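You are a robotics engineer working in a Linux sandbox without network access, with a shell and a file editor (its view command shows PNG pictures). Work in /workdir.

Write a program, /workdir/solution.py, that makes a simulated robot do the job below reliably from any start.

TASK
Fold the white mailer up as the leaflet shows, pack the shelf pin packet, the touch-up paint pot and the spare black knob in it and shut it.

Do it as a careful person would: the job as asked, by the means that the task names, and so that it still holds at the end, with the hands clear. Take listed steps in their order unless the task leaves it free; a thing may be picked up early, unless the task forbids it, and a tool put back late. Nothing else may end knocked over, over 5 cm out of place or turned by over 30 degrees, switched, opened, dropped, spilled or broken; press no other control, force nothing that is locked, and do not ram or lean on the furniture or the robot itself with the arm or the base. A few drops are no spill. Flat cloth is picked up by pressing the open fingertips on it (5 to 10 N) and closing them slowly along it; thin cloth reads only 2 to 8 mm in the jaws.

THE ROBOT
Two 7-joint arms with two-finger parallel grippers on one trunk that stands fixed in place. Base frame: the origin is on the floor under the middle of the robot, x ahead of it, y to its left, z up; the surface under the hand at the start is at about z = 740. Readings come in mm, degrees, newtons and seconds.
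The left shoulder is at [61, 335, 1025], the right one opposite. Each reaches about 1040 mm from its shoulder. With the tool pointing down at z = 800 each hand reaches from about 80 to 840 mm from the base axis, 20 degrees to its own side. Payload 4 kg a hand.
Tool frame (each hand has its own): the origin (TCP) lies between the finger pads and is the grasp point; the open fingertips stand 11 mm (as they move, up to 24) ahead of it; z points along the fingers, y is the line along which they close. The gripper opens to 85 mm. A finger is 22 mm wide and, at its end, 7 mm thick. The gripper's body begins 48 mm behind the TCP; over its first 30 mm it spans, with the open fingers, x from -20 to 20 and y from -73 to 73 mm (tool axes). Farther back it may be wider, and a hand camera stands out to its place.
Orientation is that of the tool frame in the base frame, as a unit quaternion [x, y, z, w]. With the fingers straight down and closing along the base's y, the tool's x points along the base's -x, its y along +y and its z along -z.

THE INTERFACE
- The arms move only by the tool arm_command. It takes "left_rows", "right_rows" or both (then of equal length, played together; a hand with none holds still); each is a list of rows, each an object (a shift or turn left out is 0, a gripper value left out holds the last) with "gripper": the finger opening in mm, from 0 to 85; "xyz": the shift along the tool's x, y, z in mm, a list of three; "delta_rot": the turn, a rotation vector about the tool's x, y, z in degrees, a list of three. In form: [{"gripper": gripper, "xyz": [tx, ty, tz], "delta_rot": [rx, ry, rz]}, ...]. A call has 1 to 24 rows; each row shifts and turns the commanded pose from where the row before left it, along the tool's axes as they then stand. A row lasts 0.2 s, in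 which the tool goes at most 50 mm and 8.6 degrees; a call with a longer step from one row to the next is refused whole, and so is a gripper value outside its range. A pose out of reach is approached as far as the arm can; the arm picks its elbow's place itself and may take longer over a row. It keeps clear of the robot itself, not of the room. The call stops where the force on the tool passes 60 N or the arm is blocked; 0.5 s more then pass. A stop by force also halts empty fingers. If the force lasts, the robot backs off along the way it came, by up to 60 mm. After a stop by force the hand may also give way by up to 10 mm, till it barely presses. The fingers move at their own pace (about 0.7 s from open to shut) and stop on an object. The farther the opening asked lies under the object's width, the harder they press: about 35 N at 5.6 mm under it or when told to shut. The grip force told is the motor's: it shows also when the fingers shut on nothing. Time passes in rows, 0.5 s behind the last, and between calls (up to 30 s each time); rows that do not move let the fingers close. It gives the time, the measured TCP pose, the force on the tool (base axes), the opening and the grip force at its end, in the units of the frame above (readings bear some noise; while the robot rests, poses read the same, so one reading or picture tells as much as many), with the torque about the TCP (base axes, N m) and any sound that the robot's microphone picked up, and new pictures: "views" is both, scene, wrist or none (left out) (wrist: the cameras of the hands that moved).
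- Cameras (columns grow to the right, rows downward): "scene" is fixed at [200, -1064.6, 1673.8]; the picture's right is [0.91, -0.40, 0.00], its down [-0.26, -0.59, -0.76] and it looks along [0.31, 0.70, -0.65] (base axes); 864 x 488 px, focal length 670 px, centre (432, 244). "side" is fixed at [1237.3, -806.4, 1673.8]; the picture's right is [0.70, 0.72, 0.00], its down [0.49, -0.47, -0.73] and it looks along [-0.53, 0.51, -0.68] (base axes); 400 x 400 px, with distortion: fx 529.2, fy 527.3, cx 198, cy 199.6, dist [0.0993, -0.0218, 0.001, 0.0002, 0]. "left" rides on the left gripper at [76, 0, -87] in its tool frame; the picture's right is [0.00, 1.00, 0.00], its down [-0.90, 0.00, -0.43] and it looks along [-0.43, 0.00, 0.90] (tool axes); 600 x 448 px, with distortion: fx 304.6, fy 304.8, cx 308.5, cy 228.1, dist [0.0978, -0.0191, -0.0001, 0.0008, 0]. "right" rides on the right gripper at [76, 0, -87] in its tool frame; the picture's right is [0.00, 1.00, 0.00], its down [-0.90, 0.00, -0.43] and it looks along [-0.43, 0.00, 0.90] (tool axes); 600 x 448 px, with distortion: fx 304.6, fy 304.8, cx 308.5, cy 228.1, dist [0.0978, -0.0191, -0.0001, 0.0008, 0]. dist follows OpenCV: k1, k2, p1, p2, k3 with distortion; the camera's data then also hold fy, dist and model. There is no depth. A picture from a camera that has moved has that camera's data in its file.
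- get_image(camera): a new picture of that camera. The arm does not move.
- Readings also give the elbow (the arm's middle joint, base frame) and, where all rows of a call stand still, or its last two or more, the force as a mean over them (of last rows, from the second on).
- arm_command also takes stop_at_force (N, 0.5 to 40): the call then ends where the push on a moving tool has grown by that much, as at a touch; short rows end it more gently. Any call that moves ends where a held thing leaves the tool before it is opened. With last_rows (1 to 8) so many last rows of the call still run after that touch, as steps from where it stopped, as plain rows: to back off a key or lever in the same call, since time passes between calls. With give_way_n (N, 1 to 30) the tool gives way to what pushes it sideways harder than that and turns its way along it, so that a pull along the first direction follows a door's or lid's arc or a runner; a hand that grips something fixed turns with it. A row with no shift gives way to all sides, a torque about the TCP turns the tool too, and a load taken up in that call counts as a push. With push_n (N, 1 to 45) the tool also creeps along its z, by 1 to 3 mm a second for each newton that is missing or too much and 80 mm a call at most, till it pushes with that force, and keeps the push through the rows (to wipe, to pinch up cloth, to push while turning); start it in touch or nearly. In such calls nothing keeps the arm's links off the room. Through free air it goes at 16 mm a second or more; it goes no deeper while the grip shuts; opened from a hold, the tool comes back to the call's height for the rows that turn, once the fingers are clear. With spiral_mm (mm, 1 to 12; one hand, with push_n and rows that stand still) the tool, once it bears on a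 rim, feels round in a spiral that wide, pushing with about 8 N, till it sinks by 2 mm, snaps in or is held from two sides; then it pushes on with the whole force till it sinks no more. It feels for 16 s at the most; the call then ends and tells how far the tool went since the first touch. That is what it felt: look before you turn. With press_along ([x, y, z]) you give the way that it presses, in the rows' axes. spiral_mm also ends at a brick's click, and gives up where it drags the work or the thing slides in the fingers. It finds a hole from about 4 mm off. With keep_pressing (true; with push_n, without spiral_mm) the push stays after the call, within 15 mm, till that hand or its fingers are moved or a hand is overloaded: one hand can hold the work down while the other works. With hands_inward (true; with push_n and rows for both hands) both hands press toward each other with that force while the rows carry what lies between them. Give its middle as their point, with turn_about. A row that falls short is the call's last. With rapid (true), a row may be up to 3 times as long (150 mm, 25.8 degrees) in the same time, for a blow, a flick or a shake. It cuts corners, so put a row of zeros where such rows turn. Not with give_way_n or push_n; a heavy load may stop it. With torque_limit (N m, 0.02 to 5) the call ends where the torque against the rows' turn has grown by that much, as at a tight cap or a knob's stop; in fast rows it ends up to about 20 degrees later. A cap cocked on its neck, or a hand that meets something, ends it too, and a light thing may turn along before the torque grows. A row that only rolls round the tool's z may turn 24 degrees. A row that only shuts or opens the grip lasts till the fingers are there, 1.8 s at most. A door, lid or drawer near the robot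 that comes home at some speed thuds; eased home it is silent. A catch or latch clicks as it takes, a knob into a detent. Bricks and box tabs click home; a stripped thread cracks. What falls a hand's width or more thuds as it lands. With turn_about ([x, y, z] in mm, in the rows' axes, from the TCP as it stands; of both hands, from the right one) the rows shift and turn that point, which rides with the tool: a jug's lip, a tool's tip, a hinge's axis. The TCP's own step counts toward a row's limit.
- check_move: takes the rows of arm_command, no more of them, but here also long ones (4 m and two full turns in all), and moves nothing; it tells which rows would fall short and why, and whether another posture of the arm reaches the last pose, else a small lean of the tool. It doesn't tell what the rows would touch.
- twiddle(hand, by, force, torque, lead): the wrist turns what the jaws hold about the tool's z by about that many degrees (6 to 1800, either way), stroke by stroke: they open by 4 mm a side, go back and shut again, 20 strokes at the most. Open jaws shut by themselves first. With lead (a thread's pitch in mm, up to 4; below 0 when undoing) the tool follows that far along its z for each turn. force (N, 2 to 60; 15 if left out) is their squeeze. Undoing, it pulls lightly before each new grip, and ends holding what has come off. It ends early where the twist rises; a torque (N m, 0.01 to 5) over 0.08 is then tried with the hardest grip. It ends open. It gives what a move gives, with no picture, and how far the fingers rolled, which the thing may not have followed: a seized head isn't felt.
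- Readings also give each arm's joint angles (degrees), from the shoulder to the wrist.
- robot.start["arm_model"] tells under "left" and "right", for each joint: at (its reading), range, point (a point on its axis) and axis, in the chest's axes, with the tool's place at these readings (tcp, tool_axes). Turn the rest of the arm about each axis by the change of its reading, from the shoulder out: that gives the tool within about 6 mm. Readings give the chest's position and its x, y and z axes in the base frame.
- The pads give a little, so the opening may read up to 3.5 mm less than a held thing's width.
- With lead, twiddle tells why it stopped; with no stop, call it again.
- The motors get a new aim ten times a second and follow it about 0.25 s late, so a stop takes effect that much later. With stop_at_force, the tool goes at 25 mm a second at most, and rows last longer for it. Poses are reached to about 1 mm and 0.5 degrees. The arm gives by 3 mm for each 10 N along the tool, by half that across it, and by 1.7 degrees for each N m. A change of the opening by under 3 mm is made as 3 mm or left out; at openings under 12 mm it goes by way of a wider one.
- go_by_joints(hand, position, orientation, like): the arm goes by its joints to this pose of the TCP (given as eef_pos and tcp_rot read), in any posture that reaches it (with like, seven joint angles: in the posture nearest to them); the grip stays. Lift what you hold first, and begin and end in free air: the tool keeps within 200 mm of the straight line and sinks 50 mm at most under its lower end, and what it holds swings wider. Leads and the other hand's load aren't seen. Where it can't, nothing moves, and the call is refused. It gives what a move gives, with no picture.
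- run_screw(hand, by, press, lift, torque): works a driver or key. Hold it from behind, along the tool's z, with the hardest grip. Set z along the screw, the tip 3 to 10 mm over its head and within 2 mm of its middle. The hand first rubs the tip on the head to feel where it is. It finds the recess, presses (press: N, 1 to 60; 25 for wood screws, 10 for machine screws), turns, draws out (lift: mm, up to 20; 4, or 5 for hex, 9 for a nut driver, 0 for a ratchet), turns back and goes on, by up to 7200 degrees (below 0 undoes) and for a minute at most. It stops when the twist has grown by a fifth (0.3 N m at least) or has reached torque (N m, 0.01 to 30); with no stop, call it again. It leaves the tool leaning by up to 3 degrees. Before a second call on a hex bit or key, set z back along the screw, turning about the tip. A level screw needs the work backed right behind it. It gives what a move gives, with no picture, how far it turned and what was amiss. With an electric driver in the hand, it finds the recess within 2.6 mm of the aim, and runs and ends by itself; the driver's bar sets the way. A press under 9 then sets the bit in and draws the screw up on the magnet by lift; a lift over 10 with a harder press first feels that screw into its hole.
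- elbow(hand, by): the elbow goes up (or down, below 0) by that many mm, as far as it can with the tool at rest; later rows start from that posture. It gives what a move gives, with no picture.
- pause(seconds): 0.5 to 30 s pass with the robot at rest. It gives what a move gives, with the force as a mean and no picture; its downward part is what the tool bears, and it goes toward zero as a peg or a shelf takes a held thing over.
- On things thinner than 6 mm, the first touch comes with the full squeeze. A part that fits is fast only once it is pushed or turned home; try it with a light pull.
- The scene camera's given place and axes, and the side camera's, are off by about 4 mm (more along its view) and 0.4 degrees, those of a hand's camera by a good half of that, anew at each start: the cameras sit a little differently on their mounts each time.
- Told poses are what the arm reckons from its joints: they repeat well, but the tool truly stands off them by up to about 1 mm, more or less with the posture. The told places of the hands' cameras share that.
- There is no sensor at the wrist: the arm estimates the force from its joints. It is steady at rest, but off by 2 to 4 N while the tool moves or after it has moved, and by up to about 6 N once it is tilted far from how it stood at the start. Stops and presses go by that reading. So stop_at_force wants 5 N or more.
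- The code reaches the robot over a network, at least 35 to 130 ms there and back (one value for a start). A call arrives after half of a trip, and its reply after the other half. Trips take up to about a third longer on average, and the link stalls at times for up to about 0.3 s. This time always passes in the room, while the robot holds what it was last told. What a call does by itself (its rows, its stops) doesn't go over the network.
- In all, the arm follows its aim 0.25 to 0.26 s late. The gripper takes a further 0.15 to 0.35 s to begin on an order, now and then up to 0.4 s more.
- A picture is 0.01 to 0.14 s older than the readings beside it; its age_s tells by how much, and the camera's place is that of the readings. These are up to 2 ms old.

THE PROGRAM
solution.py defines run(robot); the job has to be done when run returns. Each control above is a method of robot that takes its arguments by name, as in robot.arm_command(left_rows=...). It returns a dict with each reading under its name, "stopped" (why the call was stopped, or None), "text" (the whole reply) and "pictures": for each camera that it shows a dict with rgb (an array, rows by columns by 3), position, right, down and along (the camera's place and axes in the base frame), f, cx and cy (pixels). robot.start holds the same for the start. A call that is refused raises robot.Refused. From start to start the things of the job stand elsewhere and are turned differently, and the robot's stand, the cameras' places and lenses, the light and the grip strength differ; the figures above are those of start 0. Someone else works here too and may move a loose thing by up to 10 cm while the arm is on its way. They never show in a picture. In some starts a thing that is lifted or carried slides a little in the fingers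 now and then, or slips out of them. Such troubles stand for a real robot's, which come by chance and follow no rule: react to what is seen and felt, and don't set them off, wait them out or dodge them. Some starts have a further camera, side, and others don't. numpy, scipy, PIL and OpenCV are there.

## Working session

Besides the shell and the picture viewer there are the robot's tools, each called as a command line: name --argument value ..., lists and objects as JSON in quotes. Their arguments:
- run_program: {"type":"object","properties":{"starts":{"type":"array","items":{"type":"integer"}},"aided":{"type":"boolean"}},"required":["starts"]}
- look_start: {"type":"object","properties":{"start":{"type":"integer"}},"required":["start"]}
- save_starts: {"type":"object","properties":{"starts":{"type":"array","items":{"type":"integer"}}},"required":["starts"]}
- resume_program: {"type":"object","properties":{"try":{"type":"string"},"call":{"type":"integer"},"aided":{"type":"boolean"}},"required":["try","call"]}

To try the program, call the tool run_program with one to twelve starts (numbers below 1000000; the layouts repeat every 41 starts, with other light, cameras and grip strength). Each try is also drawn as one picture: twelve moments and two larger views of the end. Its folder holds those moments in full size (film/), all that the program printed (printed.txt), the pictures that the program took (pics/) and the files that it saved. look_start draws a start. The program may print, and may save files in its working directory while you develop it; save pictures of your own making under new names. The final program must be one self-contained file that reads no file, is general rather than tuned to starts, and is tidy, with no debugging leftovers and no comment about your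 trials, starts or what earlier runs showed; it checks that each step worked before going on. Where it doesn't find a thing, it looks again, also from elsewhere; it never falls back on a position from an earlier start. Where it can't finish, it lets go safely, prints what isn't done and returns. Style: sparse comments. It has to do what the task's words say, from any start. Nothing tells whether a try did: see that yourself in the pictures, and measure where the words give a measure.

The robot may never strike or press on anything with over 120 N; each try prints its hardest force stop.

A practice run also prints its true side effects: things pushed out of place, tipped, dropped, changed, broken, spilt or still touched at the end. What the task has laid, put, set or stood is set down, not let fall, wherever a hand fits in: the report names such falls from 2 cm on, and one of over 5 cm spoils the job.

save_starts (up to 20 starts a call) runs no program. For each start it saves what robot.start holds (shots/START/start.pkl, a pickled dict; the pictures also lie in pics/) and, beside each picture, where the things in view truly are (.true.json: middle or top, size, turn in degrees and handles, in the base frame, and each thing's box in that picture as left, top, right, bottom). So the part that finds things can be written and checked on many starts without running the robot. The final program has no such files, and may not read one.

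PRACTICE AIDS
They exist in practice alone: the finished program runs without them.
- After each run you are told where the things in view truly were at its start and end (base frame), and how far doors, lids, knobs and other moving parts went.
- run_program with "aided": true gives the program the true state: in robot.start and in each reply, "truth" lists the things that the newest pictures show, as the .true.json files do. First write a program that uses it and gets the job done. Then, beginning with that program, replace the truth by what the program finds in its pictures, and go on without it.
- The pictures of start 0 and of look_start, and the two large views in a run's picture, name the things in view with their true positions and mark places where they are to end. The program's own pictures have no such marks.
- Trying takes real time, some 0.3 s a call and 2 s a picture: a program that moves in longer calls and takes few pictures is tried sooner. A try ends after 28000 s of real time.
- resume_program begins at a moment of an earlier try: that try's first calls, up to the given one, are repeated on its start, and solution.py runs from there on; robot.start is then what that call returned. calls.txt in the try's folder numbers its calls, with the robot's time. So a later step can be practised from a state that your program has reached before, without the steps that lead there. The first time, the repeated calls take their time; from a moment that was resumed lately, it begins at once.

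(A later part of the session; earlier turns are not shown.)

```bash
cd /workdir && cat dev.py ed.py S && cat src/f_route.py
```

```text
import glob,pickle
for f in sorted(glob.glob('/workdir/src/[a-z]_*.py')): exec(compile(open(f).read(),f,'exec'),globals())
np.set_printoptions(suppress=True,linewidth=200,precision=1)
_log=[]
def print(*a):
    if not _log: _log.append(open('log.txt','w'))
    _log[0].write(' '.join(str(x) for x in a)+'\n'); _log[0].flush()
SKIP=('time:','left_','right_','chest ','left joints','right joints','stops so far','truth')
import traceback
def caller(): return '/'.join([f.name for f in traceback.extract_stack() if '/src/' in f.filename and f.name not in('go','move','note','<lambda>')][-2:])
class Spy:
    def __init__(s,r): s._r=r; s.start=r.start; s.Refused=r.Refused; s.n=0; s.T={}
    def __getattr__(s,k):
        f=getattr(s._r,k)
        def g(*a,**kw):
            r=f(*a,**kw); s.n+=1
            if k=='get_image':
                t=r.get('truth'); t=t['things'] if isinstance(t,dict) else t
                for x in t or []: s.T[x['name']]=x
            elif k!='check_move':
                ex=[l[:130].replace('the held thing left the tool; the commanded pose is now the measured one','left tool').replace(' hand out of reach, approached as far as the arm can',' REACH') for l in r['text'].split('\n') if l and not l.startswith(SKIP)]
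                if ex and not (kw.get('stop_at_force') and r['stopped']) and (VERBOSE or not(len(ex)==1 and 'left tool' in ex[0])): print('   note #%d'%s.n,caller(),ex)
            return r
        return g
SHORT={'right':'R','left':'L','front':'f','back':'b','ear':'e','outer':'o','inner':'i','wall':'w','top':'t','lid':'lid','wing':'wing','tuck':'tuck','flap':''}
_seen={}
def state(T):
    new={n:t['now'] for n,t in sorted(T.items()) if 'now' in t and abs(t['now']-_seen.get(n,0))>2.5}; _seen.update(new)
    return ' '.join(f"{''.join(SHORT[w] for w in n.split()[2:])}={v:.0f}" for n,v in new.items())
def truth(robot,cams=('scene','side'),tag=''):
    for c in cams:
        try: robot.get_image(camera=c)
        except robot.Refused: continue
    m=robot.T.get('white mailer',{}); print('#%d'%robot.n,tag,'box',m.get('centre'),m.get('yaw'),m.get('tilt') or '',state(robot.T))
def show(A,B,tag='',point=TIP,j=False):
    print('   ',tag,*[f"{h[0]} {B.into(A.where(h,point))} F{A.force(h)@B.axes} w{A.width(h):.0f}"+(f" j{np.round(A.now[h+'_joint angles']).astype(int)}" if j else '') for h in HANDS])
_move=Arms.move
def _m(self,ways,*a,**k):
    r=_move(self,ways,*a,**k)
    for h in ways:
        e=self.where(h)-self.told(h); F=np.linalg.norm(self.force(h))
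        if np.linalg.norm(e)>6.5 and F<5 and 'back_off' not in caller() or F>38: print('   lag #%d'%self.robot.n,caller(),h,e,round(F),np.round(self.now[h+'_joint angles']).astype(int))
    return r
Arms.move=_m
_fit=fit_mailer; LAST={}
def fit_mailer(*a,**k):
    r=_fit(*a,**k); LAST['share']=r[2]; return r
def nm(k): return k if isinstance(k,str) else k[0][0]+''.join('-+'[int(v>0)] for v in k[1:])
def dump(self):
    pickle.dump({k:v for k,v in self.__dict__.items() if k not in('robot','arms','troubles')},open('state_%03d.pkl'%self.robot.n,'wb'))
def restore(J,f): J.__dict__.update(pickle.load(open(f,'rb')))
def report(self,tag,panels=()):
    m=self.robot.T.get('white mailer'); B=self.box
    print('#%d'%self.robot.n,tag,f"{B.origin[0]:.0f},{B.origin[1]:.0f},{wrap(B.yaw):.0f} q{LAST['share']:.2f}",*[f'{nm(k)}={self.folds[k]:.0f}' for k in panels],
          *(['| err',vec(*(B.origin[:2]-m['centre'][:2]),wrap(B.yaw-m['yaw'])),state(self.robot.T)] if m else []))
    dump(self)
_read=Bench.read_mailer
def _r(self,views,panels=(),*a,**k):
    if AIDED: self.robot.get_image(camera='scene')
    keep(self,views,panels)
    r=_read(self,views,panels,*a,**k); report(self,caller().split('/')[0]+('' if r else ' NOT FOUND'),[p[0] for p in panels]); return r
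Bench.read_mailer=_r; AIDED=0
_li=Pack.look_inside
def _l(self):
    r=_li(self); print('    changed',r.sum()); return r
Pack.look_inside=_l
_sv=Bench.survey
def _s(self):
    _sv(self); report(self,'survey near %d'%self.table.near); print('   ',{n:f.origin[:2].round() for n,f in self.things.items()})
Bench.survey=_s
TN={'front':'front wall','back':'back wall','lid':'lid','tuck':'tuck flap'}
for _s,_n in((1,'right'),(-1,'left')):
    TN.update({('outer',_s):_n+' outer wall',('top',_s):_n+' wall top',('inner',_s):_n+' inner wall',('wing',_s):_n+' lid wing',('ear',_s,-1):_n+' front ear',('ear',_s,1):_n+' back ear'})
def true_folds(T): return {k:T['white mailer '+n]['now'] for k,n in TN.items() if 'white mailer '+n in T}
def oracle():
    def _o(self,views,panels=(),*a,**k):
        R=self.robot; R.get_image(camera='scene'); T=R.T; m=T['white mailer']
        keep(self,views,panels)
        self.box=Frame(*m['centre'][:2],TABLE,m['yaw']); self.folds.update({k:v for k,v in true_folds(T).items() if k in sum(panels,[]) or k=='back'})
        print('#%d'%R.n,caller().split('/')[0],m['centre'][:2],m['yaw'],state(T)); dump(self)
        return True
    Bench.read_mailer=_o
def keep(self,views,panels):
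    import copy
    V=[copy.copy(v) for v in views]
    for v in V: v.rgb=v.rgb.astype(np.float16); v.white=v.card=v.plain=None
    pickle.dump(dict(views=V,box=self.box,folds=dict(self.folds),panels=panels,T=dict(self.robot.T),table=self.table,things=self.things,packed=self.packed),open('read_%03d.pkl'%self.robot.n,'wb'))
def drive(robot,first=0,state=None,last=99,tries=None):
    robot=Spy(robot); J=Job(robot); JOB.append(J)
    try:
        if state: restore(J,'/workdir/runs/'+state+'.pkl'); robot.n=int(state[-3:])
        else: J.settle(*HANDS); J.survey()
        for k,(what,action,check) in enumerate(J.steps()):
            if first<=k<=last:
                if tries==1:
                    action(); J.settle(*HANDS)
                    if not check(): print('CHECK FAILED',k,what); return
                else: J.achieve(what,action,check)
        J.settle(*HANDS); print('DONE',robot.n)
        if AIDED:
            truth(robot,tag='end'); T=robot.T; m=T['white mailer']; B=Frame(*m['centre'][:2],TABLE,m['yaw'])
            print('END',*[f'{nm(k)}={v:.0f}' for k,v in true_folds(T).items() if abs(v-90)>4.5 and k!='tuck'])
    except Exception: print(traceback.format_exc()[-600:])
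def trace(*names,tol=1.0):
    m0=Arms.move; last={}
    def _t(self,ways,*a,**k):
        r=m0(self,ways,*a,**k); R=self.robot
        R.get_image(camera='scene'); f=true_folds(R.T)
        if any(abs(f[n]-last.get(n,1e9))>tol for n in names if n in f):
            last.update(f); fr=[x for x in traceback.extract_stack() if '/src/' in x.filename and x.name not in('go','move','<lambda>')][-1]
            print('   T#%d'%R.n,fr.name,fr.lineno,'t%.0f'%self.now['time'],state(R.T),*[f'{h[0]}{np.linalg.norm(self.force(h)):.0f}N' for h in HANDS])
        return r
    Arms.move=_t
def stepwise(fn_name,keys=('lid','tuck'),cams=('scene','side')):
    g0=Bench.go
    def _g(self,hand,*spots,**o):
        if fn_name not in [f.name for f in traceback.extract_stack()]: return g0(self,hand,*spots,**o)
        ln=[f for f in traceback.extract_stack() if f.name==fn_name][-1].lineno
        for s in spots:
            r=g0(self,hand,s,**o); R=self.robot
            for c in cams:
                try: R.get_image(camera=c)
                except R.Refused: pass
            f=true_folds(R.T); m=R.T.get('white mailer',{'centre':(0,0,0),'yaw':0}); B=self.box
            print('  S#%d'%R.n,ln,'pt',B.into(self.arms.where(hand,s.point)),'F',(self.arms.force(hand)@B.axes).round(),'box',B.into(m['centre']),'%.0f'%wrap(m['yaw']-B.yaw),m.get('tilt') or '',*[f'{nm(k)}={f[k]:.0f}' for k in keys if k in f])
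        return r
    Bench.go=_g
def resume(J,run):
    import os,re
    start=re.search(r'start\d+',os.getcwd()); t=J.robot.start['time']
    for d in glob.glob(f'/workdir/runs/{run}_'+(start[0] if start else '*')):
        for l in open(d+'/calls.txt'):
            n,tt=l.split()[:2]; f=d+'/state_%03d.pkl'%int(n)
            if abs(float(tt)-t)<0.3 and os.path.exists(f): restore(J,f); J.robot.n=int(n); return
    raise Exception('no state '+os.getcwd())
def joints(tol=0):
    m0=Arms.move
    def _t(self,ways,*a,**k):
        try: return m0(self,ways,*a,**k)
        finally:
            for h in ways: print('   J#%d'%self.robot.n,caller(),h,self.told(h).round(),self.att[h].round(),np.round(self.now[h+'_joint angles']).astype(int),np.round(self.now[h+'_elbow']).astype(int))
    Arms.move=_t
_bear=Fold.bear
def _b(self,hand,force):
    z=self.arms.told(hand)[2]; f=self.arms.force(hand)[2]; _bear(self,hand,force)
    if VERBOSE: print('   bear',hand,'%.0f mm %.0f -> %.0f N'%(z-self.arms.told(hand)[2],f,self.arms.force(hand)[2]))
Fold.bear=_b; VERBOSE=0
def watch():
    m0=Arms.move; was={}
    def _t(self,ways,*a,**k):
        try: return m0(self,ways,*a,**k)
        finally:
            for h in ways:
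                j=np.array(self.now[h+'_joint angles']); bad=abs(j[[0,2,4]]).max()>115 or abs(j[6])>170 or j[1]>115 or j[3]>141 or self.now[h+'_elbow'][2]<900
                if bad and not was.get(h): print('   J#%d'%self.robot.n,caller(),h,self.told(h).round(),self.att[h].round(),np.round(j).astype(int))
                was[h]=bad
    Arms.move=_t
def trace2(fns,keys,cams=('scene','side'),pics=False):
    """state after every move inside these functions"""
    m0=Arms.move
    def _t(self,ways,*a,**k):
        st=[x for x in traceback.extract_stack() if '/src/' in x.filename and x.name in fns]
        try: return m0(self,ways,*a,**k)
        finally:
            if st:
                R=self.robot
                for c in cams:
                    try: R.get_image(camera=c)
                    except R.Refused: pass
                f=true_folds(R.T); B=JOB[0].box; m=R.T['white mailer']
                print(' T#%d'%R.n,st[-1].name[:6],st[-1].lineno,*[f'{h[0]}{B.into(self.where(h))} F{(self.force(h)@B.axes).round().astype(int)} w{self.width(h):.1f}' for h in ways],'box',B.into(m['centre']).round().astype(int),'%.0f'%wrap(m['yaw']-B.yaw),m.get('tilt') or '',*[f'{nm(k)}={f[k]:.0f}' for k in keys if k in f])
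    Arms.move=_t
JOB=[]
def wall(s): return [('outer',s),('top',s),('inner',s),('ear',s,-1),('ear',s,1),'back']
def held(J):
    x=J.held.into(J.box.origin)[0]; J.box=Frame(*J.held.out([x,0,0]),J.held.yaw)
def part(robot,state,fn):
    robot=Spy(robot); J=Job(robot); JOB.append(J); restore(J,'/workdir/runs/'+state+'.pkl'); robot.n=int(state[-3:])
    try: fn(J)
    except Exception: print(traceback.format_exc()[-400:])
def shut_off(J,dy):
    J.backstop(); J.box=Frame(*J.box.out([0,dy,0]),J.box.yaw); J.crease_tuck(); J.tuck_in()
def locking(J,hand):
    held(J); side=SIDE[hand]; J.roll_in(hand); J.folds.update(dict.fromkeys([('ear',side,1),('ear',side,-1),'front','back']+wall(side)[:3],90)); J.lock_wall(hand); J.let_go(OTHER[hand])
_hv=Pack.hover
def _h(self,name):
    was=self.things.get(name); r=_hv(self,name); d=np.linalg.norm(self.things[name].origin-was.origin) if was else 999
    if d>8: print('   MOVED',name,round(d),self.things[name].origin[:2])
    return r
Pack.hover=_h
_sd=Pack.set_down
def _d(self,place,bearing,up):
    w=self.arms.width('left'); name=self.load[0].name; _sd(self,place,bearing,up)
    if up!=73: print('   set aside',name)
Pack.set_down=_d
def roll_log():
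    m0=Arms.move
    def _t(self,ways,*a,**k):
        st=[x for x in traceback.extract_stack() if '/src/' in x.filename and x.name not in('go','move','<lambda>','ease')]
        r=m0(self,ways,*a,**k); f=st[-1]; R=self.robot; B=JOB[0].box
        if f.name=='roll_in' and ('wall_grip' in f.line or 'at(192' in f.line or 'at(240' in f.line):
            R.get_image(camera='scene'); m=R.T['white mailer']; s=1 if ('left' in ways)!=('wall_grip' in f.line) else -1
            w=R.T.get('white mailer '+TN['inner',s],{'centre':(0,0,0)})
            print('   R#%d'%R.n,f.lineno,'wall z',round(w['centre'][2]-740),'box z',round(m['centre'][2]-740),m.get('tilt'),*[f'{h[0]} F{(self.force(h)@B.axes).round().astype(int)} dz{self.where(h)[2]-self.told(h)[2]:.1f}' for h in HANDS])
        if f.name=='lock_wall' and 'at(84, 18, 0)' in f.line: print('   W#%d'%R.n,[self.width(h) for h in ways])
        return r
    Arms.move=_t
def drag_log():
    m0=Arms.move
    def _t(self,ways,*a,**k):
        r=m0(self,ways,*a,**k)
        if 'push_n' in k and len(ways)==2: print('   D#%d'%self.robot.n,len(ways['left']),*[f'{h[0]} F{self.force(h).round().astype(int)} went{(ways[h][-1].at-ways[h][0].at)[:2].round().astype(int)}' for h in HANDS])
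        return r
    Arms.move=_t
def lay(robot):
    robot=Spy(robot); J=Job(robot); JOB.append(J)
    try: J.settle(*HANDS); J.survey(); J.achieve(*next(J.steps())); J.lay_out(); print('DONE')
    except Exception: print(traceback.format_exc()[-400:])
def sub(f,a,b):
    f='/workdir/'+f; s=open(f).read(); assert s.count(a)==1,(f,a,s.count(a)); open(f,'w').write(s.replace(a,b))
def cut(f,a,b,new):
    f='/workdir/'+f; s=open(f).read(); i=s.index(a); j=s.index(b,i) if b else len(s); open(f,'w').write(s[:i]+new+s[j:])
import glob
F={x.split('/')[-1][0]:'src/'+x.split('/')[-1] for x in glob.glob('/workdir/src/?_*.py')}
#!/usr/bin/env python
import sys,glob,re,os
n=sys.argv[1] if len(sys.argv)>1 else sorted(os.listdir('/workdir/runs'))[-1][:3]
for d in sorted(glob.glob(f'/workdir/runs/{n}_*'),key=lambda d:int(d.split('start')[1])):
    L=open(d+'/log.txt').read().split('\n'); print('==',os.path.basename(d),'drags',sum('lay_out' in l for l in L),'changed',[int(l.split()[1]) for l in L if 'changed' in l])
    for l in L:
        m=re.search(r'q(\d\.\d+).*err \[(.*?)\]',l)
        if m:
            e=[abs(float(x)) for x in m[2].split()]
            odd=re.search(r'(front|back|lid|w[+-]|o[+-])=(\d+) \|',l)
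            if float(m[1])<0.75 or max(e[:2])>4 or e[2]>2 or 'NOT' in l or odd and int(odd[2])<80: print(l[:170])
        elif l.strip() and not re.search(r"lock_wall \['heard: click(, click)?'\]|changed|\{'|end box",l): print(l[:200])


def patch(x0, x1, y0, y1):
    return np.array([(x, y, 0) for x in (x0, x1) for y in (y0, y1)], float)


class Router:
    """Finds ways for the mailer over the table that keep it off the things, the leaflet and the cloth."""

    def __init__(self, table, things, folds):
        self.table = table
        self.solid = np.clip(20 - table.standing, 0, 30)
        for name, frame in things.items():
            self.solid += np.clip(RADIUS[name] + 16 - np.linalg.norm(table.cells - frame.origin, axis=2), 0, None)
        self.cloth = np.clip(10 - table.cloth, 0, None) * 0.06
        self.void = np.clip(25 - table.inside, 0, 40) * 0.3
        self.shape = [slab for slab in slabs(Frame(0, 0, 0, 0), folds) if slab[:, 2].min() < 35]

    def load(self, field, shapes, yaw):
        """For each place of the mailer, how much of the field these shapes cover."""
        half = 90
        kernel = np.zeros((2 * half + 1,) * 2, np.float32)
        for corners in shapes:
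            cells = (corners @ turn(UP, yaw).T)[:, 1::-1] / self.table.cell + half
            cv2.fillConvexPoly(kernel, cv2.convexHull(np.round(cells).astype(np.int32)), 1)
        return cv2.filter2D(field.astype(np.float32), -1, kernel, borderType=cv2.BORDER_REPLICATE)

    def strain(self, yaw, wrists):
        """How far arms would be cramped or stretched, each with its wrist at a point of the mailer's frame."""
        lengths = [np.linalg.norm(self.table.cells + turn(UP, yaw) @ wrist - SHOULDER[hand], axis=2)
                   for hand, wrist in wrists]
        return 4 * sum((length - np.clip(length, 295, REACH + 15)) ** 2 for length in lengths)

    def passing(self, yaw):
        return self.load(self.solid + self.cloth, self.shape, yaw) + self.load(self.void, [PANELS['base'][3]], yaw)

    def ending(self, yaw, xs, ys, zones, wrists=()):
        """xs and ys: least, best and most. zones: patches the hands need, with weights for things and cloth."""
        cells = self.table.cells
        arm = np.linalg.norm((cells + 85 * EY - SHOULDER['left'])[..., :2], axis=2)
        cost = 2 * self.passing(yaw) + self.strain(yaw, wrists) + 0.5 * np.clip(arm - (REACH - 20), 0, None) ** 2
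        for values, (least, best, most) in zip(np.moveaxis(cells, -1, 0), (xs, ys)):
            cost += 0.002 * (values - best) ** 2 + 0.5 * (values - np.clip(values, least, most)) ** 2
        for zone, solid, cloth in zones:
            cost += self.load(solid * self.solid + cloth * np.clip(8 - self.table.cloth, 0, 20), [zone], yaw)
        return cost

    def gain(self, start, yaw, wishes):
        """How much better the best place is than the present one."""
        return self.table.at(self.ending(start.yaw, *wishes), start.origin[None])[0] - self.ending(yaw, *wishes).min()

    def way(self, start, yaw, wishes, wrists=()):
        swing, best = wrap(yaw - start.yaw), (np.inf, None)
        stride = 0.015 * (np.arange(-8, 9) * self.table.cell) ** 2
        ending = self.ending(yaw, *wishes)
        for swing in [swing] + [swing - 360 * np.sign(swing)] * bool(abs(swing) > 110):
            yaws = start.yaw + swing * np.r_[[0] * 4, np.linspace(0, 1, math.ceil(abs(swing) / 10) + 1), [1] * 4]
            ahead = [ending]
            for a in yaws[-2::-1]:
                least = ndimage.grey_erosion(ahead[0], structure=-stride[:, None])
                least = ndimage.grey_erosion(least, structure=-stride[None])
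                ahead.insert(0, least + 0.5 * (self.passing(a) + self.strain(a, wrists)))
            place, frames = start.origin, []
            for a, costs in zip(yaws, ahead):
                costs = costs + 0.015 * np.sum((self.table.cells - place) ** 2, 2)
                last, place = place, self.table.cells[np.unravel_index(costs.argmin(), costs.shape)]
                steps = 1 + int(np.linalg.norm(place - last) / 30)
                frames += [Frame(*between, a) for between in np.linspace(last, place, steps + 1)[1:]]
            total = self.table.at(ahead[0], start.origin[None])[0] + abs(swing)
            if total < best[0]:
                best = (total, frames)
        return best[1]
```

```bash
cd /workdir && cat src/e_things.py src/i_pack.py src/j_shut.py
```

```text
PACKET, POT, KNOB = 'shelf pin packet', 'paint pot', 'black knob'


def rings(*levels):
    return np.array([radius * heading(a) + z * UP for radius, z in levels for a in range(0, 360, 20)])


def tipped(parts, axis, angle):
    parts = [part @ turn(axis, angle).T for part in parts]
    low, high = np.vstack(parts).min(0), np.vstack(parts).max(0)
    return [part - vec(*(low + high)[:2] / 2, low[2]) for part in parts]


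CARTON = [np.array([(x, y, z) for x in (-26, 26) for y in (-18, 18) for z in (0, 20)], float)]
JAR = [rings((17, 0), (18, 30))]
SPOOL = [rings((10.5, 0), (10.5, 2), (5, 5)), rings((5, 5), (5, 13)), rings((5, 12), (15, 16), (15, 25))]
# The ways a thing can lie, the usual one first: its convex parts, its widths across and along (one if it is round),
# and for holding it the hand's lean, the height of the hold and its depth on the pads.
Rest = namedtuple('Rest', 'parts widths lean height depth')
RESTS = {PACKET: [Rest(CARTON, (36, 52), 25, 11.5, 5), Rest(tipped(CARTON, EX, 90), (20, 52), 25, 11.5, 5),
                  Rest(tipped(CARTON, EY, 90), (36, 20), 25, 11.5, 5)],
         POT: [Rest(JAR, (36,), 12, 20, 8), Rest(tipped(JAR, EY, 90), (36, 30), 12, 16, 8)],
         KNOB: [Rest(SPOOL, (30,), 12, 20, 8), Rest(tipped(SPOOL, EY, 78), (30, 26), 12, 13, 8),
                Rest(tipped(SPOOL, EY, 180), (30,), 12, 12.5, 8)]}
RADIUS = {PACKET: 30, POT: 18, KNOB: 15}


class Thing(Frame):
    def __init__(self, x, y, yaw, rest):
        super().__init__(x, y, TABLE, yaw)
        self.rest = rest


def likeness(view, name, hidden):
    """From -1 to 1: yellow for the packet; colourless, or darker than any shadow, for the other two."""
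    r, g, b = np.moveaxis(view.rgb, -1, 0)
    if name == PACKET:
        like = np.minimum((g - 1.27 * b) / (g + 0.1) / 0.1 - 2, (r - 0.75 * g) / 0.05)
    else:
        around = np.minimum(cv2.morphologyEx(r, cv2.MORPH_CLOSE, np.ones((75, 75), np.uint8)), BROWN[0]) + 0.01
        like = np.maximum(3 - (np.maximum(r, g) - b) / (r + b + 0.15) / 0.035, (0.35 - r / around) / 0.08)
    return np.clip(like, -1, 1) * view.seen * (1 - hidden)


def match_rest(views, likes, rest, near):
    """Slides the shape to where it covers most of its colour. Returns the thing and how well it fits, up to 1."""
    def tally(place, margin=0):
        parts = list(map(Thing(*place, rest).out, rest.parts))
        covers = [view.cover(parts) for view in views]
        if margin:
            covers = [cv2.dilate(c, np.ones((margin, margin), np.uint8)) - c for c in covers]
        return sum(cv2.mean(like, c)[0] * cv2.countNonZero(c) for like, c in zip(likes, covers)), covers

    oblong = len(rest.widths) > 1
    place, ways = vec(*near[:2], 0), np.diag([1, 1, 3])[:2 + oblong]
    for step in (4, 4, 2, 2, 1, 1, 0.5):
        if oblong and step == 4:
            place = max((place + yaw * UP for yaw in range(0, 360, 15)), key=lambda p: tally(p)[0])
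        best = tally(place)[0]
        for trial in np.vstack([ways, -ways]) * step:
            score = tally(place + trial)[0]
            if score > best:
                best, place = score, place + trial
    means = []
    for margin in (0, 9):
        score, covers = tally(place, margin)
        area = sum(cv2.mean(abs(like), c)[0] * cv2.countNonZero(c) for like, c in zip(likes, covers))
        means.append(score / max(area, 150))
    return Thing(*place, rest), (means[0] - means[1]) / 2


def match_thing(views, likes, name, near, likely):
    """A thing that has fallen may lie another way up than is likely."""
    first = match_rest(views, likes, likely, near)
    others = [match_rest(views, likes, rest, near) for rest in RESTS[name] if rest is not likely and first[1] < 0.85]
    return max([first] + [(thing, quality - 0.07) for thing, quality in others], key=lambda fit: fit[1])


def find_things(views, names, mailer, table):
    """The frames of those of the named things that the views show on the table."""
    hidden = [cv2.dilate(view.cover(mailer), np.ones((5, 5), np.uint8)) for view in views]
    found = {}
    for kind in ([n for n in names if n == PACKET], [n for n in names if n != PACKET]):
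        if not kind:
            continue
        likes = [likeness(view, kind[0], h) for view, h in zip(views, hidden)]
        seen = sum(view.read(like, view.project(table.cells + 18 * UP)) for view, like in zip(views, likes))
        size = RADIUS[kind[-1]] / table.cell
        score = cv2.GaussianBlur(seen, (0, 0), 0.5 * size) - cv2.GaussianBlur(seen, (0, 0), 1.4 * size)
        score *= (table.inside > 0) & (table.cloth > 0) & (table.standing > 0)
        fits = []
        for _ in range(len(kind) + 3):
            _, top, _, (i, j) = cv2.minMaxLoc(score)
            cv2.circle(score, (i, j), int(1.8 * size), 0, -1)
            if top > 0.25:
                fits += [(*match_thing(views, likes, name, table.cells[j, i], RESTS[name][0]), name) for name in kind]
        for frame, quality, name in sorted(fits, key=lambda fit: -fit[1]):
            apart = all(np.linalg.norm(frame.origin - other.origin) > 25 for other in found.values())
            if quality > 0.55 and apart and name not in found and table.at(table.standing, [frame.origin])[0] > 12:
                found[name] = frame
    return found


class Table:
    """Distance maps of the table top: inward from its rim, and outward from cloth and from what stands on it."""
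    cell = 4

    def __init__(self, views, mailer):
        y, x = np.meshgrid(np.arange(-760, 480, self.cell), np.arange(200, 1000, self.cell))
        self.cells = np.stack([x, y, 0 * x + TABLE], -1).astype(float)
        brown, green, card, seen = np.zeros((4, *x.shape))
        for view in views:
            r, g, b = np.moveaxis(view.rgb + 0.01, -1, 0)
            uv = view.project(self.cells)
            bare = view.seen * (1 - view.cover(mailer))
            brown += view.read(bare * (abs(r / g - 1.31) < 0.08) * (abs(g / b - 1.28) < 0.12) * (r > 0.3), uv)
            green += self.green(view, mailer)
            card += view.read(view.seen - bare, uv)
            seen += view.read(bare, uv)
        top = self.hull(ndimage.binary_opening(brown > np.maximum(0.5, 0.4 * seen), iterations=3))
        cloth = self.hull(green > 0)
        self.inside = -self.distance(top)
        self.near = np.percentile([x[column, 0].min() for column in top.T if column.any()], 30)
        self.left = y[top].max()
        beyond = (self.inside < 0) & (x > self.near + 330)
        taken = (self.inside > 0) & (brown < 0.5) & (card < 0.5) & (x > self.near + 330) | beyond
        self.cloth = self.distance(cloth)
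        self.standing = self.distance(ndimage.binary_opening(taken & ~cloth, iterations=9))

    def green(self, view, mailer):
        r, g, b = np.moveaxis(view.rgb + 0.01, -1, 0)
        green = view.read(view.seen * (1 - view.cover(mailer)) * (g > 1.12 * r) * (g > b), view.project(self.cells))
        return ndimage.binary_opening(ndimage.binary_closing(green > 0.5, iterations=2), iterations=3)

    def follow_cloth(self, view, mailer):
        self.cloth = self.distance((self.cloth < 0) | self.green(view, mailer) & (self.cloth < 100))

    @staticmethod
    def hull(mask):
        parts, _ = ndimage.label(mask)
        sizes = np.bincount(parts.ravel())
        points = np.argwhere(mask & (sizes[parts] > 250))[:, ::-1]
        out = np.zeros(mask.shape, np.uint8)
        if len(points):
            cv2.fillConvexPoly(out, cv2.convexHull(points.astype(np.int32)), 1)
        return out > 0

    def distance(self, mask):
        if not mask.any():
            return np.full(mask.shape, 1000.0)
        return self.cell * (ndimage.distance_transform_edt(~mask) - ndimage.distance_transform_edt(mask))

    def at(self, field, points):
        index = (np.asarray(points)[..., :2] - self.cells[0, 0, :2]) / self.cell
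        return ndimage.map_coordinates(field, np.moveaxis(index, -1, 0), order=1, mode='nearest')


# Places in the box that the hand can reach between the lid's wings.
SLOTS = np.array([(1, 24, 3), (-25, -22, 3), (26, -22, 3)])
FLOOR = np.stack([*np.meshgrid(np.arange(-76, 77), np.arange(-50, 51)), np.full((101, 153), 22)], -1)


def hand_points(opening):
    """Points on the outside of the hand (tool frame)."""
    half = opening / 2
    sections = [(0, -11, 11, half + 11), (22, -11, 11, half + 13), (48, -18, 18, half + 32), (89, -20, 20, 75),
                (107, -55, 100, 45), (145, -55, 100, 45), (230, -50, 50, 50)]
    return np.array([(x, y, fingertip(opening) - back) for back, low, high, wide in sections
                     for x in np.linspace(low, high, 4) for y in np.linspace(-wide, wide, 7)])


class Hold:
    """A way for the left hand to hold a thing."""

    def __init__(self, name, rest, width, lean):
        self.name, self.rest, self.width, self.lean = name, rest, width, lean
        self.opening = width + 24

    def spot(self, place, bearing, up=0, grip=None):
        point = vec(0, 0, fingertip(self.width) - self.rest.depth)
        return Spot(place + (self.rest.height + up) * UP, aim(bearing, bearing, self.lean), point, grip)


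class Pack(Fold):
    load, floor, taken = None, None, np.zeros(FLOOR.shape[:2], bool)

    def turn_box(self):
        """Turns the box by its lid till its front faces the things."""
        near = self.table.near
        wishes = (near + 110, near + 130, 600), (-330, -120, -70), [(patch(-150, 150, -140, 60), 1, 0)]
        frames = self.router().way(self.box, 180, wishes)

        def at(frame, z=158, grip=None):
            return frame.spot([0, 57.5, z], aim(180), TIP, grip)

        self.travel({'left': self.aside('left')})
        self.travel({'right': at(self.box, 270, 50)})
        self.go('right', at(self.box, 240))
        self.go('right', at(self.box), step=15)
        self.pinch('right', at(self.box))
        self.box = frames[-1]
        self.go('right', *map(at, frames), step=15, swing=5, carrying=True)
        self.go('right', at(self.box, grip=24))
        self.go('right', at(self.box, 260), step=20)

    def look_inside(self):
        """Returns where the floor of the box has changed since it was last looked at."""
        view = self.inspect('left')
        before, self.floor = self.floor, np.log(view.read(view.rgb, view.project(self.box.out(FLOOR))) + 0.03)
        change = self.floor - (self.floor if before is None else before)
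        return ndimage.binary_opening(abs(change - np.median(change, (0, 1))).max(2) > 0.2, iterations=6)

    def free_slot(self):
        return min(SLOTS, key=lambda slot: max(self.taken[np.hypot(*(FLOOR - slot).T[:2]).T < 24].sum(), 200))

    def outside(self):
        return [name for name in RESTS if name not in self.packed]

    def seek(self, name):
        """Looks where the thing was last seen, then farther round."""
        last = [(self.things[name].origin, 330)] if name in self.things else []
        views = []
        for place, height in last + [(vec(x, y, TABLE), 450) for y in (120, -120) for x in (500, 720)]:
            views.append(self.look('left', place, height * UP))
            found = find_things(views[-2:], self.outside(), self.mailer(), self.table)
            self.things.update({other: frame for other, frame in found.items() if other == name or other not in self.things
                                or np.linalg.norm(frame.origin - self.things[other].origin) < 130})
            if name in found:
                return
        raise Failed(f'the {name} was not found')

    def room(self, hold, place, bearing):
        """How far the hand keeps from the box, the leaflet and the other things, and from the end of its reach."""
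        spot = hold.spot(place, bearing)
        points = spot.place_of(hand_points(hold.opening))
        x, y, z = self.box.into(points).T
        gaps = [np.max([abs(x) - 92, abs(y) - 62, z - np.where(y > -5, 230, 65)], 0),
                self.table.at(self.table.standing, points)]
        for other in self.outside():
            if other != hold.name and other in self.things:
                gaps.append(np.maximum(np.hypot(*(points - self.things[other].origin).T[:2]) - RADIUS[other], z - 32))
        arm = np.linalg.norm(stretch('left', spot))
        return min(np.min(gaps), REACH + 22 - arm, arm - 270)

    def choose_hold(self, name):
        """The roomiest hold; a thing too far off for the usual lean gets a flatter one."""
        thing = self.things[name]
        rest = thing.rest
        if len(rest.widths) > 1:
            ways = [(thing.yaw + 90 * k, rest.widths[k % 2]) for k in range(4)]
        else:
            ways = [(bearing, rest.widths[0]) for bearing in range(0, 360, 15)]

        def merit(option):
            hold, bearing = option
            roll = unwound('left', aim(bearing))[0]
            return min(self.room(hold, thing.origin, bearing), 20) - 0.01 * abs(roll - 450) - 0.6 * hold.lean

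        return max(((Hold(name, rest, width, lean), bearing) for bearing, width in ways for lean in (rest.lean, 38)),
                   key=merit)

    def hover(self, name):
        """Brings the open hand over the thing, and follows it if it has been moved."""
        for _ in range(4):
            self.seek(name)
            for _ in range(3):
                (hold, bearing), last = self.choose_hold(name), self.things[name]
                self.travel({'left': hold.spot(last.origin, bearing, 70, hold.opening)})
                view = self.view('left')
                likes = [likeness(view, name, view.cover(self.mailer()))]
                thing, quality = match_thing([view], likes, name, last.origin, last.rest)
                if quality < 0.55:
                    break
                self.things[name] = thing
                swing = wrap(2 * (thing.yaw - last.yaw)) / 2
                if thing.rest is last.rest and np.linalg.norm(thing.origin - last.origin) < 8 and abs(swing) < 10:
                    return hold, bearing + swing
        raise Failed(f'the {name} did not stay in view')

    def pick(self, name):
        hold, bearing = self.hover(name)
        place = self.things[name].origin
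        self.go('left', hold.spot(place, bearing, 36))
        if self.go('left', hold.spot(place, bearing), step=5, stop_at_force=14):
            raise Failed(f'the fingers landed on something beside the {name}')
        self.go('left', hold.spot(place, bearing, grip=hold.width - 8))
        if self.arms.width('left') < hold.width - 6.5:
            self.go('left', hold.spot(place, bearing, grip=0))
        if self.arms.width('left') < 15:
            raise Failed(f'the {name} is not between the fingers')
        self.load = hold, place, bearing
        self.go('left', hold.spot(place, bearing, 15), hold.spot(place, bearing, 36), step=8, carrying=True)

    def set_down(self, place, bearing, up):
        """Carries the load at this height to a place, lowers it and lets go."""
        hold, width = self.load[0], self.arms.width('left')
        self.go('left', hold.spot(place, bearing, up), step=20, swing=6, carrying=True)
        self.go('left', hold.spot(place, bearing, -1), step=5, stop_at_force=10, carrying=True)
        self.load = None
        self.go('left', self.arms.shifted('left', 0, width + 10))
        self.go('left', self.arms.shifted('left', UP * 25), self.arms.shifted('left', UP * 90), step=12)

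    def set_aside(self):
        """Stands the load at the table's left end, where there is most room."""
        hold, _, bearing = self.load
        places = [vec(self.table.near + x, self.table.left - y, TABLE) for y in (50, 80, 110) for x in range(50, 330, 10)]
        place = max(places, key=lambda p: min(self.room(hold, p, bearing), 50) + 0.1 * p[1] - 0.02 * p[0])
        self.set_down(place, bearing, 36)
        self.things[hold.name].origin = place

    def in_the_way(self):
        return [name for name, frame in self.things.items() if frame.origin[1] - RADIUS[name] < self.table.left - 200]

    def make_room(self):
        for name in self.in_the_way():
            self.pick(name)
            self.set_aside()
            self.seek(name)
            self.inspect('right', y=70)

    def stow(self, name):
        self.pick(name)
        hold, _, bearing = self.load
        if hold.lean != hold.rest.lean:
            self.set_aside()
            raise Failed(f'the {name} had to be brought nearer first')
        porch, front = self.box.out([0, -125, 0]), self.box.yaw - 90
        self.go('left', hold.spot(porch, bearing, 36), hold.spot(porch, bearing, 76), hold.spot(porch, front, 76),
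                step=20, swing=6, carrying=True)
        self.set_down(self.box.out(self.free_slot()), front, 73)
        self.go('left', hold.spot(porch, front, 130))


def on_tuck(lid, tuck, along, off=0):
    """Y and Z of a point on the tuck flap, at these folds of lid and flap."""
    return (56.5 - 109.6 * sind(lid) - along * sind(lid + tuck) + off * cosd(lid + tuck),
            60.6 + 109.6 * cosd(lid) + along * cosd(lid + tuck) + off * sind(lid + tuck))


class Shut(Pack):
    def backstop(self):
        """The open right hand pushes the box square and within the left hand's reach, and stays against its back."""
        x, y, _ = self.box.origin
        end = Frame(x, max(-80, 392 - math.sqrt(635 ** 2 - (x - 61) ** 2), y + 10), TABLE, 180)
        start, att, point = Frame(x, y, TABLE, 180), aim(90, 90, 42), vec(-11, 0, fingertip(76))
        self.travel({'right': start.spot([0, 190, 240], att, point, 76), 'left': self.aside('left')})
        self.go('right', start.spot([0, 90, 42], att, point))
        self.go('right', end.spot([0, 58, 42], att, point), step=8)
        self.box = end

    def crease_tuck(self):
        def at(tuck, along=14, grip=None):
            return self.box.spot([0, *on_tuck(0, tuck, along)], aim(180, 270, tuck), TIP, grip)

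        self.travel({'left': at(0, 95, 50)})
        self.go('left', at(0), step=10)
        self.pinch('left', at(0))
        self.go('left', *[at(tuck) for tuck in np.linspace(0, 80, 17)], carrying=True)
        self.folds['tuck'] = 44
        self.arms.wait(7)
        self.go('left', at(62), at(44), carrying=True)
        self.go('left', at(44, grip=30))
        self.go('left', at(44, 90), step=15)

    def tuck_in(self):
        """One finger steers the flap behind the front wall while the other presses the lid down."""
        S, opening, lean = self.box.spot, 43, 15
        att, point = aim(180, 270, lean), vec(0, -opening / 2, fingertip(opening))

        def at(lid, tuck, along, clear=0):
            y, z = on_tuck(lid, tuck, along, 1.5 + max(0, 7.5 * cosd(lid + tuck - lean)) + clear)
            return S([0, y + np.interp(tuck, [50, 110], [0, 8]), z], att, point, opening)

        lid = min(self.folds['lid'], 50)
        self.travel({'left': at(lid, 44, 28, 40)})
        self.folds.update(lid=90, tuck=90)
        stages = [stage for stage in ((4, 58, 28), (14, 68, 29), (28, 76, 30), (42, 86, 31)) if stage[0] > lid]
        self.go('left', *[at(*stage) for stage in [(lid, 44, 28)] + stages], step=6)
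        stages = (52, 105, 32), (57, 118, 31), (63, 118, 29), (69, 113, 26), (75, 105, 22)
        self.ease('left', *[at(*stage) for stage in stages], step=4, force=20)
        self.go('left', S([0, -57, 63], att, point), step=3)
        self.lift('left', 40)
        self.go('left', S([0, -40, 110], aim(180), grip=SHUT))
        self.go('left', S([0, -40, 57], aim(180)), step=5)
        self.arms.wait(3)
        self.lift('left', 100)

    def shut(self):
        self.backstop()
        if self.folds['tuck'] < 25:
            self.crease_tuck()
        self.tuck_in()
        self.go('right', self.arms.shifted('right', -30 * EY), self.arms.shifted('right', vec(0, -90, 90)), step=15)
```

```bash
cd /workdir && cat tmp/t33.py; cat R; cat M | head -40; python - <<'E'
import pickle
E
```

```text
import dev,pickle,builtins
from dev import *
from multiprocessing import Pool
P=builtins.print; cv2.setNumThreads(1)
class Stop(Exception): pass
s0=Router.strain; w0=Router.way
def one(a):
    s,f=a; line=[]
    for W in (1,):
        Router.strain=lambda self,*a: W*s0(self,*a)
        J=Job.__new__(Job); J.__dict__.update(pickle.load(open(f,'rb'))); out=[]
        w=J.flat_wishes((patch(-8, 68, -158, -100), 3, 0.3), (patch(-20, 60, 265, 322), 3, 0.03))
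        Router.way=w0; fr=J.router().way(J.box,180,w); J.box=fr[-1]; J.folds.update(front=90,back=90); J.lean=15
        J.travel=J.take_front_wall=lambda *a:None; J.go=lambda *a,**k:None
        def la(h): raise Stop()
        J.lean_away=la
        def way(self,start,yaw,wishes,wr):
            fr=w0(self,start,yaw,wishes,wr); e=fr[-1]
            out.append('(%d,%d) s%d'%(*e.origin[:2],self.table.at(s0(self,yaw,wishes[3]),[e.origin])[0]**.5)); return fr
        Router.way=way
        for hand in('right','left'):
            try: J.side(hand)
            except Stop: pass
            J.folds.update(dict.fromkeys(wall(SIDE[hand]),90))
        line.append(' '.join(out))
    return s,line
for s,l in Pool(4).map(one,sorted(pickle.load(open('tmp/surveys.pkl','rb')).items())):
    P(s,l[0])
#!/bin/sh
cd /workdir; PYTHONPATH=/workdir:$PYTHONPATH exec python "$@"
#!/usr/bin/env python
import sys,glob,os
from PIL import Image,ImageDraw
a=sys.argv[1:]; cols=3; sc=0.6; crop=None
while a and a[0].startswith('-') and a[0][1].isalpha():
    if a[0]=='-c': cols=int(a[1])
    if a[0]=='-s': sc=float(a[1])
    if a[0]=='-b': crop=tuple(map(int,a[1].split(',')))
    a=a[2:]
fs=[]
for p in a: fs+=sorted(glob.glob(p))
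ims=[Image.open(f).convert('RGB') for f in fs]
if crop: ims=[i.crop(crop) for i in ims]
ims=[i.resize((int(i.width*sc),int(i.height*sc)),Image.LANCZOS) for i in ims]
w=max(i.width for i in ims);h=max(i.height for i in ims)
M=Image.new('RGB',(w*min(cols,len(ims)),h*((len(ims)+cols-1)//cols)))
for k,(i,f) in enumerate(zip(ims,fs)):
    ImageDraw.Draw(i).text((2,2),f.replace('runs/','').replace('pics/','')[:-4],fill=(255,0,0)); M.paste(i,(k%cols*w,k//cols*h))
M.save('/workdir/tmp/m.png'); print(len(ims),M.size)
```

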